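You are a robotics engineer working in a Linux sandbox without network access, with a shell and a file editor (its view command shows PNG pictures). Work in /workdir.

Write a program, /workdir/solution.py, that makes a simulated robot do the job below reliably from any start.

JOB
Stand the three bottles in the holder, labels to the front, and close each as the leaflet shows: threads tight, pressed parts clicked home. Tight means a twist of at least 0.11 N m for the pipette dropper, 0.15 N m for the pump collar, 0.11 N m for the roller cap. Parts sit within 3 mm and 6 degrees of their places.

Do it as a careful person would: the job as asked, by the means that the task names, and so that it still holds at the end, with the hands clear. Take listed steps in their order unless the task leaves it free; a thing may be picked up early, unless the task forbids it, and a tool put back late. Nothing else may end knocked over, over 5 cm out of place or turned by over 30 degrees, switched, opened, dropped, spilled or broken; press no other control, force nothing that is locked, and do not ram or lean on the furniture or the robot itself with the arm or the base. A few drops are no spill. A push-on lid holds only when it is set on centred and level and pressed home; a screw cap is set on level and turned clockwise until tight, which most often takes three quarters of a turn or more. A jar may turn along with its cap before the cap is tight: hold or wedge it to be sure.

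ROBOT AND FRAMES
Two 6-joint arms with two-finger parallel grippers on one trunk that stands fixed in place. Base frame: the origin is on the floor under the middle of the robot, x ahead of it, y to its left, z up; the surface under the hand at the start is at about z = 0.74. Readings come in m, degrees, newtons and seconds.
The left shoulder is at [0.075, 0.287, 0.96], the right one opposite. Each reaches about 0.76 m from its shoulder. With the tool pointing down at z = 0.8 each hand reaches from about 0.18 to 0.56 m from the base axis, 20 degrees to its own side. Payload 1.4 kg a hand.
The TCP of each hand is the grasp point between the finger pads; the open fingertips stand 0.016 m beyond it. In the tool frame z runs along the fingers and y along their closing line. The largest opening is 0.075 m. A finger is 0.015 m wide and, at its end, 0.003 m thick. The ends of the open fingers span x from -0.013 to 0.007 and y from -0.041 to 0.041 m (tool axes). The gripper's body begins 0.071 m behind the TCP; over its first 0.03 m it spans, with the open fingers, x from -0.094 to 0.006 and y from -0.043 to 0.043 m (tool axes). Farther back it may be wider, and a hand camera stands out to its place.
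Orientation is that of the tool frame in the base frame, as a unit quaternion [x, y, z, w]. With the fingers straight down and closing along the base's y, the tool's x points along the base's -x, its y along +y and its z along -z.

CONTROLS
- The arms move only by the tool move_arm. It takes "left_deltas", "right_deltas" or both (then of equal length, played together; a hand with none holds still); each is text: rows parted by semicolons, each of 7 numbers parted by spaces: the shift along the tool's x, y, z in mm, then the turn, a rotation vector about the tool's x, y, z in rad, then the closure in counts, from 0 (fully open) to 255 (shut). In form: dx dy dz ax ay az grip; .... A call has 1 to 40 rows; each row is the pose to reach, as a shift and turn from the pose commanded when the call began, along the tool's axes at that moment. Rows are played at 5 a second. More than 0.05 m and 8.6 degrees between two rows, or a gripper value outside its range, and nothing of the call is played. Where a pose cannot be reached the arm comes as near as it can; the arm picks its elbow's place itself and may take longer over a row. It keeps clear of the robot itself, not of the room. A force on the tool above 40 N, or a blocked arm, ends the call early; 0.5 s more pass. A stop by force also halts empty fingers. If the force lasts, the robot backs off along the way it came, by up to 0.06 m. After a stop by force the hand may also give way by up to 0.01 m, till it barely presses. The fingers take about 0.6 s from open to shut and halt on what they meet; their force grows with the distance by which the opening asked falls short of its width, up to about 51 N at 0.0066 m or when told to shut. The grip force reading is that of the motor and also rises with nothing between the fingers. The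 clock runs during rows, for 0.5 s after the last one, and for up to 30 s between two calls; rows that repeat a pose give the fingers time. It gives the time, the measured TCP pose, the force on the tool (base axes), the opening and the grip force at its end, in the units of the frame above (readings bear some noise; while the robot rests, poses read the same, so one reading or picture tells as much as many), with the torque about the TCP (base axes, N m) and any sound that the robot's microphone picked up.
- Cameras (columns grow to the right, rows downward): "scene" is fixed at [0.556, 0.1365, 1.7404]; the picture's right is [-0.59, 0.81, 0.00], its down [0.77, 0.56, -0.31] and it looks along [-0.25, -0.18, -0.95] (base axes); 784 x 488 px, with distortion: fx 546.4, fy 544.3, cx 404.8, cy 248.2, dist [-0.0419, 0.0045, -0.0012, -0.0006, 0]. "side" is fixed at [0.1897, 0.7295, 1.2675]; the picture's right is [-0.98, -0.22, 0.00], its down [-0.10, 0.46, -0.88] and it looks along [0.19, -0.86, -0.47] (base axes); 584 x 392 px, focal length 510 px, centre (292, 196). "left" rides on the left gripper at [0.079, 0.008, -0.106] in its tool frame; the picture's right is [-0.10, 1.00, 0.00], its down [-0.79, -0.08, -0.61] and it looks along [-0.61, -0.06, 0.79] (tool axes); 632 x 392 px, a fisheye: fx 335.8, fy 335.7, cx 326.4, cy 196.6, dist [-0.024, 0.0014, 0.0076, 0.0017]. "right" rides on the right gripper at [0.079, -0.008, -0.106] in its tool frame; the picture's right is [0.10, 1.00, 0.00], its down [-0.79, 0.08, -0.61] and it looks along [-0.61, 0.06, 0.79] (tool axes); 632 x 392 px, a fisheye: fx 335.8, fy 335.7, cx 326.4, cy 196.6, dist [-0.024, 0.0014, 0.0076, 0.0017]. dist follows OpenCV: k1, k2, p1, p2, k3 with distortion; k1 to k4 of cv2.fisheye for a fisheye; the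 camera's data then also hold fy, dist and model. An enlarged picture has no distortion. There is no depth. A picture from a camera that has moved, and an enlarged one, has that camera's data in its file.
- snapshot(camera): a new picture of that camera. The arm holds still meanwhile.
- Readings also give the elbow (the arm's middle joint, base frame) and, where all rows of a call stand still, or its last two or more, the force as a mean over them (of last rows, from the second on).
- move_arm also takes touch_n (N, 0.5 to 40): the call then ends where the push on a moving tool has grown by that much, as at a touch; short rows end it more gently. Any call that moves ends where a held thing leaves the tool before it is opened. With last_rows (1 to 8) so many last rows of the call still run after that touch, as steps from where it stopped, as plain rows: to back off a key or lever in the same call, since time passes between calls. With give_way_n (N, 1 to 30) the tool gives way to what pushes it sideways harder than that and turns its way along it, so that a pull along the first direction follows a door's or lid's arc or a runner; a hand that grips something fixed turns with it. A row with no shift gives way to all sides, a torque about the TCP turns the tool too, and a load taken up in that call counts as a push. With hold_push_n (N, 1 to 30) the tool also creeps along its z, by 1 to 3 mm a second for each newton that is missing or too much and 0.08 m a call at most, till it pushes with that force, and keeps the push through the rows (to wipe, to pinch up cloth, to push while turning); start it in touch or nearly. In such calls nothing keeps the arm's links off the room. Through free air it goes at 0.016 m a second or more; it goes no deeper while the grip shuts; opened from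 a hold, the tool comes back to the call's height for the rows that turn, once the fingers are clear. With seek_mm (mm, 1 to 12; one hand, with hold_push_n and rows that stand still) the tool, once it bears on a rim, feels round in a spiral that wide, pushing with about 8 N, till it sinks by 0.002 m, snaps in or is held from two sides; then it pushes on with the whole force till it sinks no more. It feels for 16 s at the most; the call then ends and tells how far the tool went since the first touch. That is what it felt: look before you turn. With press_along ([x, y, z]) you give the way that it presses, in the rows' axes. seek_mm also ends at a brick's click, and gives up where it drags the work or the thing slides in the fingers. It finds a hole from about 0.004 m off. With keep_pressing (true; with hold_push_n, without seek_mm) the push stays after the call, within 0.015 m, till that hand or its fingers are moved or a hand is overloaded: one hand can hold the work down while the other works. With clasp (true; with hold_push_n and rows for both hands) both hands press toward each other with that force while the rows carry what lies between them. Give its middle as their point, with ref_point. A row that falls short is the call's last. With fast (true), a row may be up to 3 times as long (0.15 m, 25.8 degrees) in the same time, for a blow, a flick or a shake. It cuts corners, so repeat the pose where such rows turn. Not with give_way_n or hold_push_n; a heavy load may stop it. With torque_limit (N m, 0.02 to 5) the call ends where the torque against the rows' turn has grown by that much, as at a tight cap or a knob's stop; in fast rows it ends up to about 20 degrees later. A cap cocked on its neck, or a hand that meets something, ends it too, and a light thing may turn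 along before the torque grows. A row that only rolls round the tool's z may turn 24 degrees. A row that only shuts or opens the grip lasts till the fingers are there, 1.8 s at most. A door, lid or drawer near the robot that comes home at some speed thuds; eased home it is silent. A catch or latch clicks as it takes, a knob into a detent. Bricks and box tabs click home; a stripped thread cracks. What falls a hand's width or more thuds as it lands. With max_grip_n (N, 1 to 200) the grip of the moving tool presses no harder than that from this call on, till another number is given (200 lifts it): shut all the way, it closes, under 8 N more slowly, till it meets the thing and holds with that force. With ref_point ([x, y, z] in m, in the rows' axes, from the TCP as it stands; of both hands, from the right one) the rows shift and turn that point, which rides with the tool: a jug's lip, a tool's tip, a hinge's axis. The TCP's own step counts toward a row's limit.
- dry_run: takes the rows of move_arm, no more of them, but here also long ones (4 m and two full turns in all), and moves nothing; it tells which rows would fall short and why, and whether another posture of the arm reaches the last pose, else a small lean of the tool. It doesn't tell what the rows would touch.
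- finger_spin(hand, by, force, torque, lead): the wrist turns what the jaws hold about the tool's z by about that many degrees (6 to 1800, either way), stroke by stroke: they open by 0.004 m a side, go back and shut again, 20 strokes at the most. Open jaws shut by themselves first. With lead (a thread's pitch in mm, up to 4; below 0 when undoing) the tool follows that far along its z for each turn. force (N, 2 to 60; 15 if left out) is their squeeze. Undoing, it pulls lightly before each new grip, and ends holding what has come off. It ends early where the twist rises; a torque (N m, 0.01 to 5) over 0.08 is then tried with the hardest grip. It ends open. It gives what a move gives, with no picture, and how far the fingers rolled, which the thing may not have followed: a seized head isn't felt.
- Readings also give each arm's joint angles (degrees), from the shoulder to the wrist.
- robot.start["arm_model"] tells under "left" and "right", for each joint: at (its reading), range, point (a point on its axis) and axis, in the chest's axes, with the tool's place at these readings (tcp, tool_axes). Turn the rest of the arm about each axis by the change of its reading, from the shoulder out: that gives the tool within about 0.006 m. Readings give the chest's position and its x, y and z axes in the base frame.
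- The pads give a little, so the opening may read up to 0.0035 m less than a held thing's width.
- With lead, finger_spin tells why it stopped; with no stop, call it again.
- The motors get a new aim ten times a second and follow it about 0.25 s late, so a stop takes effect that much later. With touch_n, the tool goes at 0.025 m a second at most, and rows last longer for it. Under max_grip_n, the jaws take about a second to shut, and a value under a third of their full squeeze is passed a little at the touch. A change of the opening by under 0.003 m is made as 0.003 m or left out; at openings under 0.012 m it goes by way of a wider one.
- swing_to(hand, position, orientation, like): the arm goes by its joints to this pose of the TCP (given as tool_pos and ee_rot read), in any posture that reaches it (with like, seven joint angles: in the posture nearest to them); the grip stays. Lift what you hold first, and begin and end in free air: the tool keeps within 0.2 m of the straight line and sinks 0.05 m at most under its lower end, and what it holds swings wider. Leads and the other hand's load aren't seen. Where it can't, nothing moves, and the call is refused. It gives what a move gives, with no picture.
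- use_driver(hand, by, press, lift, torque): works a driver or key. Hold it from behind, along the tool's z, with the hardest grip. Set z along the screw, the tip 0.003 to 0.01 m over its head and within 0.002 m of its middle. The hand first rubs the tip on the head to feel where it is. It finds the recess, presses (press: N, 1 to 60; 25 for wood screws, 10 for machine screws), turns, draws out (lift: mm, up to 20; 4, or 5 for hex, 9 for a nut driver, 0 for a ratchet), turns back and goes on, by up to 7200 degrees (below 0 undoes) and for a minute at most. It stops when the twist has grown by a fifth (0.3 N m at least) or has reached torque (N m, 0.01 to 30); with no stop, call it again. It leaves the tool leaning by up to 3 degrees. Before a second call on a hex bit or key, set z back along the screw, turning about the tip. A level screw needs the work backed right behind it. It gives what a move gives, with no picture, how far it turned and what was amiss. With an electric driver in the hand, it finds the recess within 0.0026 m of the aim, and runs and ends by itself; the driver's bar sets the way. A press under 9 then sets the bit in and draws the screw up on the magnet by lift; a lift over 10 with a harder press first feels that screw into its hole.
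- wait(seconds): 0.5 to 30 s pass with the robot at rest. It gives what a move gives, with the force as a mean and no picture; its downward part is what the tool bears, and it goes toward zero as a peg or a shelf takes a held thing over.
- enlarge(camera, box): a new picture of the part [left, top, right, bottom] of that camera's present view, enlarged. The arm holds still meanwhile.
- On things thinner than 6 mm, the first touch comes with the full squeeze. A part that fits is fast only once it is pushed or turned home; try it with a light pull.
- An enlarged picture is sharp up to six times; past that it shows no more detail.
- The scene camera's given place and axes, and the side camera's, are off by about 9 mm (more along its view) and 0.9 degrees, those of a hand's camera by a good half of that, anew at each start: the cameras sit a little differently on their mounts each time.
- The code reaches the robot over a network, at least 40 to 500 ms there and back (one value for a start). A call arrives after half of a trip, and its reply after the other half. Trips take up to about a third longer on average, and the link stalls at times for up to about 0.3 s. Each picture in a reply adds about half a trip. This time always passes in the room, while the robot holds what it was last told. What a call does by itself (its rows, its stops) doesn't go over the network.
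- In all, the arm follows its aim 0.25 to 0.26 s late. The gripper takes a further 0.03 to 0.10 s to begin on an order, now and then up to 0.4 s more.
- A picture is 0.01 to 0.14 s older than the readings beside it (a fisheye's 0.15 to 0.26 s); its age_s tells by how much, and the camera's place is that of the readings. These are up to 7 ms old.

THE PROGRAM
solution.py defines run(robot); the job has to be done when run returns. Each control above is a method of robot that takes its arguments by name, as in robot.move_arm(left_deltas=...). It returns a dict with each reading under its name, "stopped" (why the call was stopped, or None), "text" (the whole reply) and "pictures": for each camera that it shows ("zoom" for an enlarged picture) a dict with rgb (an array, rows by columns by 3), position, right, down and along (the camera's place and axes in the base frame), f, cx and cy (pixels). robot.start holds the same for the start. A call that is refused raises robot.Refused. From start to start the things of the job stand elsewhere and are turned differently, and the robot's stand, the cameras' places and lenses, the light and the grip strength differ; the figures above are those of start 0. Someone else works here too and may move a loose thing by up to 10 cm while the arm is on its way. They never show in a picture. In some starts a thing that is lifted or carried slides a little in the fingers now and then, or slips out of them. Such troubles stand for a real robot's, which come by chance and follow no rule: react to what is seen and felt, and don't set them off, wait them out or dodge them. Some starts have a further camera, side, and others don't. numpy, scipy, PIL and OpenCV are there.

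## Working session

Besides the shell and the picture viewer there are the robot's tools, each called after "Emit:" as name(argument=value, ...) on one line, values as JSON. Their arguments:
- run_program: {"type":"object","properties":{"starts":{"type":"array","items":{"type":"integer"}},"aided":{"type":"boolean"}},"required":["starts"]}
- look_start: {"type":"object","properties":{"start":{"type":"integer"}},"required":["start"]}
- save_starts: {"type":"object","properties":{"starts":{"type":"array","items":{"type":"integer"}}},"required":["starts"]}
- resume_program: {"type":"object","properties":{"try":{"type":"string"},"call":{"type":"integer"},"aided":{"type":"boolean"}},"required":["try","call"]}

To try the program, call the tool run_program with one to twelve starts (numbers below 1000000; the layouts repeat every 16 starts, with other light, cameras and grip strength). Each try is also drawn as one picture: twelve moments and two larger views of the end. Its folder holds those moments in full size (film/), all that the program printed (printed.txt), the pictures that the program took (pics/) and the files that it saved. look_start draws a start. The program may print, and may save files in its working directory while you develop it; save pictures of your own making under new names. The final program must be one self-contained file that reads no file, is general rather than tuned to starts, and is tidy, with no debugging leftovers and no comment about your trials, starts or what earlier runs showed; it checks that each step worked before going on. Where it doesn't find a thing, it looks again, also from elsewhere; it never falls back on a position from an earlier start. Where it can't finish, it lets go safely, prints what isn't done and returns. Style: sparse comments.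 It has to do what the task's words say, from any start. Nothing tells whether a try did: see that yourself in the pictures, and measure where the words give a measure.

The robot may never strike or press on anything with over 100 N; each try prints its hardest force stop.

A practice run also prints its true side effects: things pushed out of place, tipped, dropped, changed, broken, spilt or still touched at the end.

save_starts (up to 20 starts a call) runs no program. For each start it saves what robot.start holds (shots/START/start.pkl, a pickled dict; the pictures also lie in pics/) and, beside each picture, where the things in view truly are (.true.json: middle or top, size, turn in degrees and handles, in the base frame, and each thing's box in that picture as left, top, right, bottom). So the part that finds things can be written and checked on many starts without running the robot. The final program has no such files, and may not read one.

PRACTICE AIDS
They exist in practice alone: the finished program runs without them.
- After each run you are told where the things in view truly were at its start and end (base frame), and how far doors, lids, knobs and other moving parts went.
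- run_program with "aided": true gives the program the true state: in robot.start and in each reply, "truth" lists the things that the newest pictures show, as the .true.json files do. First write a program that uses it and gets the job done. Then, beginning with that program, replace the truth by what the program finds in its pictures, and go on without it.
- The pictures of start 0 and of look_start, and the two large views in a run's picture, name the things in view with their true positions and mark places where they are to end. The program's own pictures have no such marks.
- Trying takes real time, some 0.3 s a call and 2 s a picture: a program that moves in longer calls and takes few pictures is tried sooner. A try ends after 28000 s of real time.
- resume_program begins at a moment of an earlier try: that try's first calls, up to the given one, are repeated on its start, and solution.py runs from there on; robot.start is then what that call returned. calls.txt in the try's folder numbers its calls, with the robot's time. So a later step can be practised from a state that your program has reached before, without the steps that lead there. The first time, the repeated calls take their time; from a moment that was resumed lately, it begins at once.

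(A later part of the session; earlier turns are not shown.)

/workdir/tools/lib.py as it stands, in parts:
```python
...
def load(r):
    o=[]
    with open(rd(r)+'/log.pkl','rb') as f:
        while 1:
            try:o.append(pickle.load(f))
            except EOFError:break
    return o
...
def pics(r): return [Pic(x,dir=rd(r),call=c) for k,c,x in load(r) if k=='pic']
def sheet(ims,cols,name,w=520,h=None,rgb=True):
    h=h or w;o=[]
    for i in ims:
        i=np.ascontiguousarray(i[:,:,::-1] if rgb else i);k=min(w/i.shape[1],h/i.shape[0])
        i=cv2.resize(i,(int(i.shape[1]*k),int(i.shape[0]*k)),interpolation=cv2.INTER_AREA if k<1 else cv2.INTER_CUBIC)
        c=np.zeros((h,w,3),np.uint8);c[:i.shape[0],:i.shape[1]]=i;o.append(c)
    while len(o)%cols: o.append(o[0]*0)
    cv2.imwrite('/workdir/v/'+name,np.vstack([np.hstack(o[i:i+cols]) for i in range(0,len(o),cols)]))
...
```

```bash
cd /workdir; cat exp/m1.py exp/off.py exp/planchk.py tools/mk.py tools/build.py tools/show.py tools/ed.py; cat /tmp/f2.py; ls runs
```

```text
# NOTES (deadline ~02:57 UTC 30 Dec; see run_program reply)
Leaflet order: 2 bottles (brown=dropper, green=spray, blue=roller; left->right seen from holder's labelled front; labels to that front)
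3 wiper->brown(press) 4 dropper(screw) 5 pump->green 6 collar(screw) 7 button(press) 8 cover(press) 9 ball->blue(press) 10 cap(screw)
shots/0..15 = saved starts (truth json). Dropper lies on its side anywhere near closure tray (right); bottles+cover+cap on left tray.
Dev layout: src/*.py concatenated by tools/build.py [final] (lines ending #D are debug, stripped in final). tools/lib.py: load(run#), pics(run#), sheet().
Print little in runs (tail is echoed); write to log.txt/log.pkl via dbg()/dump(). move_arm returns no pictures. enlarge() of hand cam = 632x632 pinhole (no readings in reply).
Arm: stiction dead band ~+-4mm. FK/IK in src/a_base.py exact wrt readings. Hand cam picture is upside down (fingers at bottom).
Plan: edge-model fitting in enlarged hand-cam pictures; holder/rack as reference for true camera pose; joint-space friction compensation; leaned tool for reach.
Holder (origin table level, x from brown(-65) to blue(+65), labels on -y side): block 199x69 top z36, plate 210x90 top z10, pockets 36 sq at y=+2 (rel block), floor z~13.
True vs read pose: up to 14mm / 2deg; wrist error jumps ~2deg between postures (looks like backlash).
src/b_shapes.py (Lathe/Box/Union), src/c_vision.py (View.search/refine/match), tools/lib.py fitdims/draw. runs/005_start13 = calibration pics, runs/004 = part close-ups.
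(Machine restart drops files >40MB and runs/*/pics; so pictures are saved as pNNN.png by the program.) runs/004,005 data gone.
Finger (tool frame): tip z=16, front edge x=+6, tip flat x -6..5, back edge 45deg, inner faces diverge 2.3deg toward base, thick 2.5 tip/6.5 at z-11/21 at z-50.
def run(robot):
    c=begin(robot)
    steps(c,('screw collar',lambda:screw(c,c.things['collar'],HOLDS['collar'],seat_of(c,'collar'),.22)),('button',lambda:put_on(c,'button',42)),('cover',lambda:put_on(c,'cover',42)))
import sys; sys.path.insert(0,'/workdir')
from tools.lib import *
import os,json,time
SRC=sorted(glob.glob('/workdir/src/*.py'))
for f in SRC: exec(compile(open(f).read(),f,'exec'),globals())
exec(open('/workdir/exp/dev.py').read().split("def MARK")[0])
out=[]
def dbg(*a): out.append(' '.join('%.2f'%x if isinstance(x,(float,np.floating)) else str(x) for x in a))
def dump(*a): pass
def MARK(*a): pass
RUNS=['16','17.0','17.3','17.20','17.5','17.23','17.8','17.28','17.9','17.26']
def start_of(r):
    s=[x for k,c,x in load(r) if k=='start'][0]
    for p in s['pictures'].values(): p['rgb']=np.zeros((392,632,3),np.uint8)
    return s
def cell_at(r,p):
    class R: start=start_of(r)
    c=Cell(R);restore(c,pickle.loads(zlib.decompress(p['state'])));return c
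def view_of(p,arm):
    v=as_view(dict(p,rgb=p['rgb']));v.camera=arm.camera.pose();return v
import sys; sys.path.insert(0,'/workdir')
from tools.lib import *
src('a','b','c','d','e','f','g','h','j','k',g=globals())
import json,time
exec(open('/workdir/exp/dev.py').read().split("SKIP=")[0])
out=[]
def dbg(*a): out.append(' '.join('%.1f'%x if isinstance(x,(float,np.floating)) else str(np.round(x) if isinstance(x,np.ndarray) else x) for x in a))
def fake(st):
    class R: start=pickle.load(open(f'/workdir/shots/{st}/start.pkl','rb'))
    c=Cell(R);DBG['truth']={}
    for s in (st,st+16,st+32):
      for f in glob.glob(f'/workdir/shots/{s}/pics/*.true.json'):
        j=json.load(open(f))
        for t in (j if isinstance(j,list) else j['things']):
            if t['name'] in NAMES: DBG['truth'].setdefault(NAMES[t['name']],t)
    from_truth(c);return c
def spots(c):
    th=c.things;P=np.array([th[n].place() for n in('cap','cover',*BOTTLES) if th[n].known]);m=P.mean(0)
    c.spots=[m,*[(m+p)/2 for p in P],*P]+[apply(th['rack'].pose(),[x,y,0]) for x in(-40,40) for y in(-60,-130)]
if __name__=='__main__':
  for st in map(int,sys.argv[2:]):
    c=fake(st);th=c.things;spots(c);print('--',st,[n for n in th if not th[n].known])
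    for n in('green bottle','brown bottle','blue bottle','wiper','dropper','pump','collar','button','cover','ball','cap'):
        p=th[n];seat=seat_of(c,n)
        if p.known and(sys.argv[1]=='all' or n in sys.argv[1]):
          for flip in range(1+(n=='dropper')):
            t0=time.time();out.clear()
            if flip: p.local=turned(p.local,np.pi*UP,apply(p.local,[0,0,49.5]))
            try: plan_carry(c,p,HOLDS[n],seat,66 if n=='pump' else 15)
            except Failed as e: out.append(str(e))
            print(out[0][12:],'|',out[1].replace('PLAN '+n,''),'(%.0fs)'%(time.time()-t0))
        p.put(seat.base,seat.local,np.zeros((6,6)));p.known=True
        if n in('dropper','collar','cap') and sys.argv[1]=='all': out.clear();plan_strokes(c,p,HOLDS[n]);print(out[0])
import sys,glob,base64
sys.path.insert(0,'/workdir')
from tools.lib import *
# mk.py main.py [run tag]  -> dev solution.py (optionally resumed from a mark)
main=sys.argv[1];res=''
if len(sys.argv)>2:
    L=load(sys.argv[2]);st=[x for k,c,x in L if k=='start'][0];c,x=[(c,x) for k,c,x in L if k=='mark' and x[0]==sys.argv[3]][-1]
    res=base64.b64encode(pickle.dumps((c,st,x[1]))).decode();n=len(open(rd(sys.argv[2])+'/calls.txt').read().strip().split('\n'));last=max(c for k,c,x in L)
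    print('resume',rd(sys.argv[2]),'call',n-last+c)
txt='\n\n'.join(open(f).read() for f in sorted(glob.glob('/workdir/src/*.py'))+['/workdir/exp/dev.py',main])+'\nRESUME=%r\n'%res
compile(txt,'solution.py','exec');open('/workdir/solution.py','w').write(txt)
import sys,re
# build.py [final] files...  -> solution.py
a=sys.argv[1:]
final=a[0]=='final'
if final: a=a[1:]
txt='\n\n'.join(open(f).read() for f in a)
if final:
    txt='\n'.join(l for l in txt.split('\n') if not l.rstrip().endswith('#D'))
    txt=re.sub(r'\n{4,}','\n\n\n',txt)
open('/workdir/solution.py','w').write(txt)
compile(txt,'solution.py','exec')
import sys; sys.path.insert(0,'/workdir')
from tools.lib import *
src('a','b','c','d','e',g=globals())
a=sys.argv[2:];plain='plain' in a;ns=[]
for x in a:
    if x[0].isdigit(): r=[int(y) for y in x.split('-')];ns+=list(range(r[0],r[-1]+1))
c=min(len(ns),4 if len(ns)<=12 else 6)
show(globals(),sys.argv[1],ns,cols=c,w=min(632,1600//c if len(ns)<=12 else 1920//c),plain=plain)
def sub(f,a,b,n=1):
    f='/workdir/'+f;s=open(f).read();assert s.count(a)>=1,(f,a);open(f,'w').write(s.replace(a,b) if n==0 else s.replace(a,b,n))
def cut(f,a,b,new):
    f='/workdir/'+f;s=open(f).read();i=s.index(a);j=s.index(b,i+1) if b else len(s);open(f,'w').write(s[:i]+new+s[j:])
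exec(open('/workdir/exp/off.py').read())
for r in (sys.argv[2:] or RUNS):
    P={p['n']:p for p in pics(r)};c=cell_at(r,P[3]);print('=====',r);t0=time.time();npic=0
    for t in c.things.values(): t.known=False
    for n,a,zs in((3,0,()),(4,0,(5,6,7)),(8,1,()),(9,1,range(10,16))):
        arm=c.arms[a];arm.joints.moved_to(cell_at(r,P[n]).arms[a].q,1);DBG['truth']=P[n]['truth'];v=view_of(P[n],arm);out.clear()
        def picture(point,span):
            global npic;npic+=1
            Z=[]
            for z in zs:
                w=as_view(dict(P[z],rgb=P[z]['rgb']));X=inv(camera_pose(P[n]))@w.camera
                assert norm(twist(X)[:3])<1
                uv=w.project(apply(inv(arm.camera.pose()@X),point))
                if w.shows(uv,(span-30)/2.4*w.f/400): Z.append((norm(uv-w.centre),z))
            if not Z: out.append('  (no zoom)');return v
            z=min(Z)[1];w=as_view(dict(P[z],rgb=P[z]['rgb']));X=inv(camera_pose(P[n]))@w.camera;print(twist(X),w.centre) if 0 else 0
            return w
        arm.picture=picture
        for t in c.things.values():
            if t.known and t.name in FIXTURES: c.see(v,arm,t)
        v.camera=arm.camera.pose()
        for nm in FIXTURES: search(c,arm,v,[t for t in [c.things[nm]] if not t.known],True);v.camera=arm.camera.pose()
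        if zs:
            search(c,arm,v,[t for t in [c.things['dropper']] if not t.known],False)
            search(c,arm,v,[t for t in c.things.values() if not t.known and t.name not in FIXTURES],True)
        if n==9: search(c,arm,v,[t for t in c.things.values() if not t.known and t.name in('wiper','ball','button','collar')],False)
        for l in out:
            if sys.argv[1]=='v' and 'fit' not in l and not l.endswith('[]') or 'rivals' in l and sys.argv[1]=='r': print(n,l[:230])
    print('missing',[t.name for t in c.things.values() if not t.known],'%.0fs'%(time.time()-t0),npic,'zooms; err',' '.join('%s %.0f'%(t.name[:4],norm((t.centre()-apply(truepose(DBG['truth'][t.name]),t.middle))[:2])) for t in c.things.values() if t.known and t.name in DBG['truth']))
002_start3
003_start0
004_start1
005_start0
005_start13
006_start1
006_start13
006_start6
007_start17
007_start22
008_start22
009_start13
010_start13
011_start13
012_start13
013_start13
014_start13
016_start15
017_start0
017_start20
017_start23
017_start26
017_start28
017_start3
017_start5
017_start8
017_start9
```

View /workdir/start0/pics/000_scene.png

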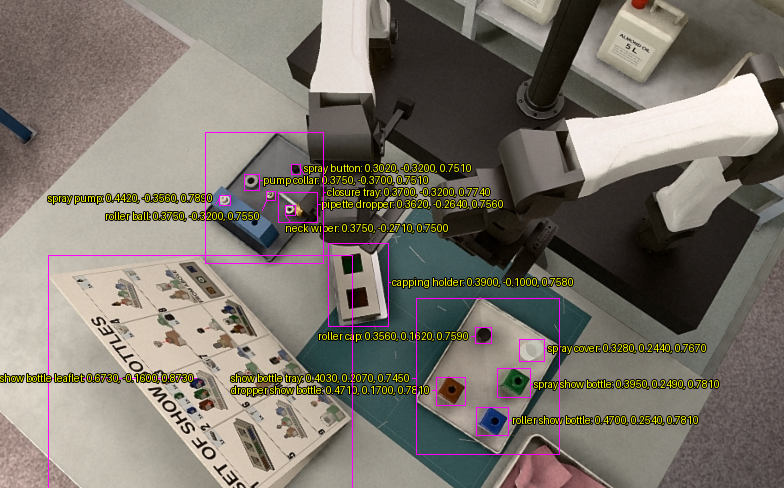

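```bash
cd /workdir && cat tools/lib.py && python3 - <<'E'
import json,glob
for f in glob.glob('shots/15/pics/*scene*.true.json'):
    j=json.load(open(f))
    for t in (j if isinstance(j,list) else j['things']): print({k:t[k] for k in t if k not in('box',)})
E
```

```text
import pickle,glob,sys,cv2,numpy as np
np.set_printoptions(precision=2,suppress=True,linewidth=200)
def rd(r):
    r=str(r)
    if '/' in r: return r
    a=r.split('.')
    return sorted(glob.glob('/workdir/runs/%03d_start%s'%(int(a[0]),a[1] if len(a)>1 else '*')))[0]
def load(r):
    o=[]
    with open(rd(r)+'/log.pkl','rb') as f:
        while 1:
            try:o.append(pickle.load(f))
            except EOFError:break
    return o
class Pic(dict):
    def __missing__(s,k):
        if k=='rgb': return cv2.imread(glob.glob(s['dir']+'/p%03d.*'%s['n'])[0])[:,:,::-1].copy()
        raise KeyError(k)
def pics(r): return [Pic(x,dir=rd(r),call=c) for k,c,x in load(r) if k=='pic']
def sheet(ims,cols,name,w=520,h=None,rgb=True):
    h=h or w;o=[]
    for i in ims:
        i=np.ascontiguousarray(i[:,:,::-1] if rgb else i);k=min(w/i.shape[1],h/i.shape[0])
        i=cv2.resize(i,(int(i.shape[1]*k),int(i.shape[0]*k)),interpolation=cv2.INTER_AREA if k<1 else cv2.INTER_CUBIC)
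        c=np.zeros((h,w,3),np.uint8);c[:i.shape[0],:i.shape[1]]=i;o.append(c)
    while len(o)%cols: o.append(o[0]*0)
    cv2.imwrite('/workdir/v/'+name,np.vstack([np.hstack(o[i:i+cols]) for i in range(0,len(o),cols)]))
def src(*names,g=None):
    for n in names:
        f=glob.glob('/workdir/src/%s_*.py'%n)[0]
        exec(compile(open(f).read(),f,'exec'),g)
def draw(v,items,k=1,blockers=(),crop=None):
    im=np.clip(v.rgb,0,255).astype(np.uint8)
    im=cv2.resize(im,None,fx=k,fy=k,interpolation=cv2.INTER_CUBIC);allp=[]
    for s,T in items:
        P,t=v.visible_edges(s,T,[b for b in list(items)+list(blockers) if b[1] is not T])
        if len(P)==0: continue
        Q,uv,n=v.outline(P,t,T);off,cl=v.nearest_edges(uv,n,2.0)
        for u,o,c in zip((uv+.5)*k-.5,off,cl):
            cv2.circle(im,(int(round(u[0])),int(round(u[1]))),1,(0,255,0) if c>.5 and abs(o)<.8 else (255,0,0),-1);allp.append(u)
    if crop is not None and allp:
        a=np.maximum(np.min(allp,0)-crop,0).astype(int);b=(np.max(allp,0)+crop).astype(int);im=im[a[1]:b[1],a[0]:b[0]]
    return im
def fitdims(G,make,x0,sig,obs,prior,rounds=3,reach=(4,3,2),gap=5,verbose=True):
    """obs: list of [view,T,mean,blockers]; refines dims and poses together (Schur complement)."""
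    from scipy.spatial import cKDTree
    x=np.array(x0,float);x0=x.copy();sig=np.array(sig,float)
    for it in range(rounds*3):
        r=reach[min(it//3,len(reach)-1)];H=np.diag(1/sig**2);b=H@(x0-x);S=make(x);keep=[];res=[]
        Sd=[make(x+0.05*np.eye(len(x))[j]) for j in range(len(x))]
        for o in obs:
            v,T,mean,bl=o[:4];pr=o[4] if len(o)>4 else prior
            P,t=v.visible_edges(S,T,bl,gap)
            if len(P)<8: continue
            Q,uv,n=v.outline(P,t,T);off,cl=v.nearest_edges(uv,n,r)
            g=np.c_[n,-(n*Q[:,:2]).sum(1)/Q[:,2]]*v.f/Q[:,2:]@T[:3,:3];J=np.c_[g,np.cross(P,g)];D=[]
            for s in Sd:
                P2,t2=s.edges(G['inv'](T)[:3,3],gap*np.linalg.norm(T[:3,3])/v.f);d,i=cKDTree(np.c_[P2,t2*3]).query(np.c_[P,t*3])
                e=P2[i]-P;tm=G['unit'](t+t2[i]);e-=tm*(e*tm).sum(1)[:,None];e[np.linalg.norm(e,axis=1)>.12]=0
                D.append((e*g).sum(1)/.05)
            D=np.array(D).T;w=cl/(1+(off/(r/3))**2)**2*min(1,60/len(P))/.3**2
            A=J.T@(w[:,None]*J)+pr;B=J.T@(w[:,None]*D);a=J.T@(w*off)+pr@G['twist'](G['inv'](T)@mean);Ai=np.linalg.inv(A)
            H+=D.T@(w[:,None]*D)-B.T@Ai@B;b+=D.T@(w*off)-B.T@Ai@a;keep.append((o,Ai,a,B));res.append((cl*np.exp(-.5*(off/.8)**2)).mean())
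        dx=np.linalg.solve(H,b);x+=dx
        for o,Ai,a,B in keep:o[1]=o[1]@G['from_twist'](Ai@(a-B@dx))
    if verbose: print('dims',x,'\n  sd',np.sqrt(np.diag(np.linalg.inv(H))),'support',np.round(np.mean(res),3),np.round(np.min(res),3))
    return x
def plots(panels,cols,name,w=260,h=220):
    """panels: list of (title,[(x,y,style,colour index)])"""
    C=[(200,0,0),(0,140,255),(0,160,0),(0,0,220),(180,0,180),(120,120,0),(0,0,0),(130,130,130)];ims=[]
    for title,ser in panels:
        im=np.full((h,w,3),255,np.uint8);X=np.concatenate([s[0] for s in ser]);Y=np.concatenate([s[1] for s in ser])
        x0,x1,y0,y1=X.min(),X.max()+1e-6,Y.min(),Y.max()+1e-6
        f=lambda x,y:(int(8+(x-x0)/(x1-x0)*(w-16)),int(h-18-(y-y0)/(y1-y0)*(h-38)))
        cv2.line(im,f(x0,0),f(x1,0),(200,)*3);cv2.line(im,f(0,y0),f(0,y1),(200,)*3);cv2.rectangle(im,(0,0),(w-1,h-1),(0,0,0))
        for x,y,st,c in ser:
            p=[f(a,b) for a,b in zip(x,y)]
            if '-' in st: cv2.polylines(im,[np.array(p)],False,C[c%8],1,cv2.LINE_AA)
            if 'o' in st:
                for q in p: cv2.circle(im,q,2,C[c%8],-1,cv2.LINE_AA)
        cv2.putText(im,title,(4,12),0,.42,(0,0,0),1,cv2.LINE_AA);cv2.putText(im,'x %.2f..%.2f  y %.2f..%.2f'%(x0,x1,y0,y1),(4,h-4),0,.42,(0,0,0),1,cv2.LINE_AA);ims.append(im)
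    sheet(ims,cols,name,w,h,rgb=False)
def show(G,r,ns,name='a.jpg',cols=4,w=480,plain=False,crop=None):
    P={p['n']:p for p in pics(r)};ims=[];S=lambda n:G['Fingers'](*n[1:]) if isinstance(n,tuple) else G['SHAPES'][n]
    for n in ns:
        p=P[n];v=G['as_view'](dict(p,rgb=p['rgb']));im=np.clip(v.rgb,0,255).astype(np.uint8)
        if not plain:
            for s,T,g,bl in p['fits']:
                if s=='?': continue
                Q,t=v.visible_edges(S(s),T,[(S(b),B) for b,B in bl],7)
                if len(Q)==0: continue
                _,uv,nn=v.outline(Q,t,T);off,cl=v.nearest_edges(uv,nn,2.0)
                for u,o,c in zip(uv,off,cl): cv2.circle(im,(int(round(u[0])),int(round(u[1]))),1,((0,255,0) if g else(255,255,0)) if c>.5 and abs(o)<.8 else (255,0,0),-1)
        im=np.ascontiguousarray(im[::-1,::-1] if im.shape[0]==im.shape[1] else im);cv2.putText(im,str(n),(5,28),0,1,(255,0,255),2);ims.append(im)
    sheet(ims,cols,name,w)
{'name': 'capping holder', 'centre': [0.513, 0.033, 0.758], 'size': [0.21, 0.09, 0.036], 'yaw': -66.0, 'tilt': 0, 'foot_top_z': [0.74, 0.776]}
{'name': 'dropper show bottle', 'centre': [0.577, 0.238, 0.781], 'size': [0.034, 0.034, 0.074], 'yaw': -96.0, 'tilt': 0, 'foot_top_z': [0.744, 0.818]}
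{'name': 'spray show bottle', 'centre': [0.515, 0.328, 0.781], 'size': [0.034, 0.034, 0.074], 'yaw': -96.0, 'tilt': 0, 'foot_top_z': [0.744, 0.818]}
{'name': 'roller show bottle', 'centre': [0.59, 0.321, 0.781], 'size': [0.034, 0.034, 0.074], 'yaw': -96.0, 'tilt': 0, 'foot_top_z': [0.744, 0.818]}
{'name': 'spray pump', 'centre': [0.538, -0.257, 0.789], 'size': [0.02, 0.02, 0.079], 'yaw': -90.0, 'tilt': 0, 'foot_top_z': [0.75, 0.829]}
{'name': 'neck wiper', 'centre': [0.476, -0.166, 0.751], 'size': [0.017, 0.017, 0.013], 'yaw': -71.0, 'tilt': 71, 'foot_top_z': [0.738, 0.765]}
{'name': 'pipette dropper', 'centre': [0.481, -0.142, 0.761], 'size': [0.025, 0.025, 0.099], 'yaw': 31.0, 'tilt': 103, 'foot_top_z': [0.735, 0.786]}
{'name': 'pump collar', 'centre': [0.471, -0.271, 0.751], 'size': [0.026, 0.026, 0.014], 'yaw': -90.0, 'tilt': 0, 'foot_top_z': [0.744, 0.758]}
{'name': 'spray button', 'centre': [0.398, -0.22, 0.751], 'size': [0.014, 0.014, 0.014], 'yaw': -90.0, 'tilt': 0, 'foot_top_z': [0.744, 0.758]}
{'name': 'spray cover', 'centre': [0.448, 0.335, 0.767], 'size': [0.033, 0.033, 0.047], 'yaw': -96.0, 'tilt': 0, 'foot_top_z': [0.744, 0.791]}
{'name': 'roller ball', 'centre': [0.471, -0.221, 0.755], 'size': [0.015, 0.015, 0.022], 'yaw': -90.0, 'tilt': 0, 'foot_top_z': [0.744, 0.766]}
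{'name': 'roller cap', 'centre': [0.462, 0.249, 0.759], 'size': [0.024, 0.024, 0.031], 'yaw': -96.0, 'tilt': 0, 'foot_top_z': [0.744, 0.775]}
{'name': 'closure tray', 'centre': [0.466, -0.221, 0.774], 'size': [0.17, 0.22, 0.068], 'yaw': -90.0, 'tilt': 0, 'foot_top_z': [0.74, 0.808]}
```

```bash
cd /workdir && cat > /tmp/s1.py <<'E'
import sys; sys.path.insert(0,'/workdir')
from tools.lib import *
ims=[]
for r in ['16','17.0','17.3','17.5','17.8','17.9']:
    P={p['n']:p for p in pics(r)}
    ims+=[P[4]['rgb'][::-1,::-1],P[5]['rgb'][::-1,::-1]]
sheet(ims,4,'a.jpg',400)
E
python3 /tmp/s1.py
```

```text
(no output)
```

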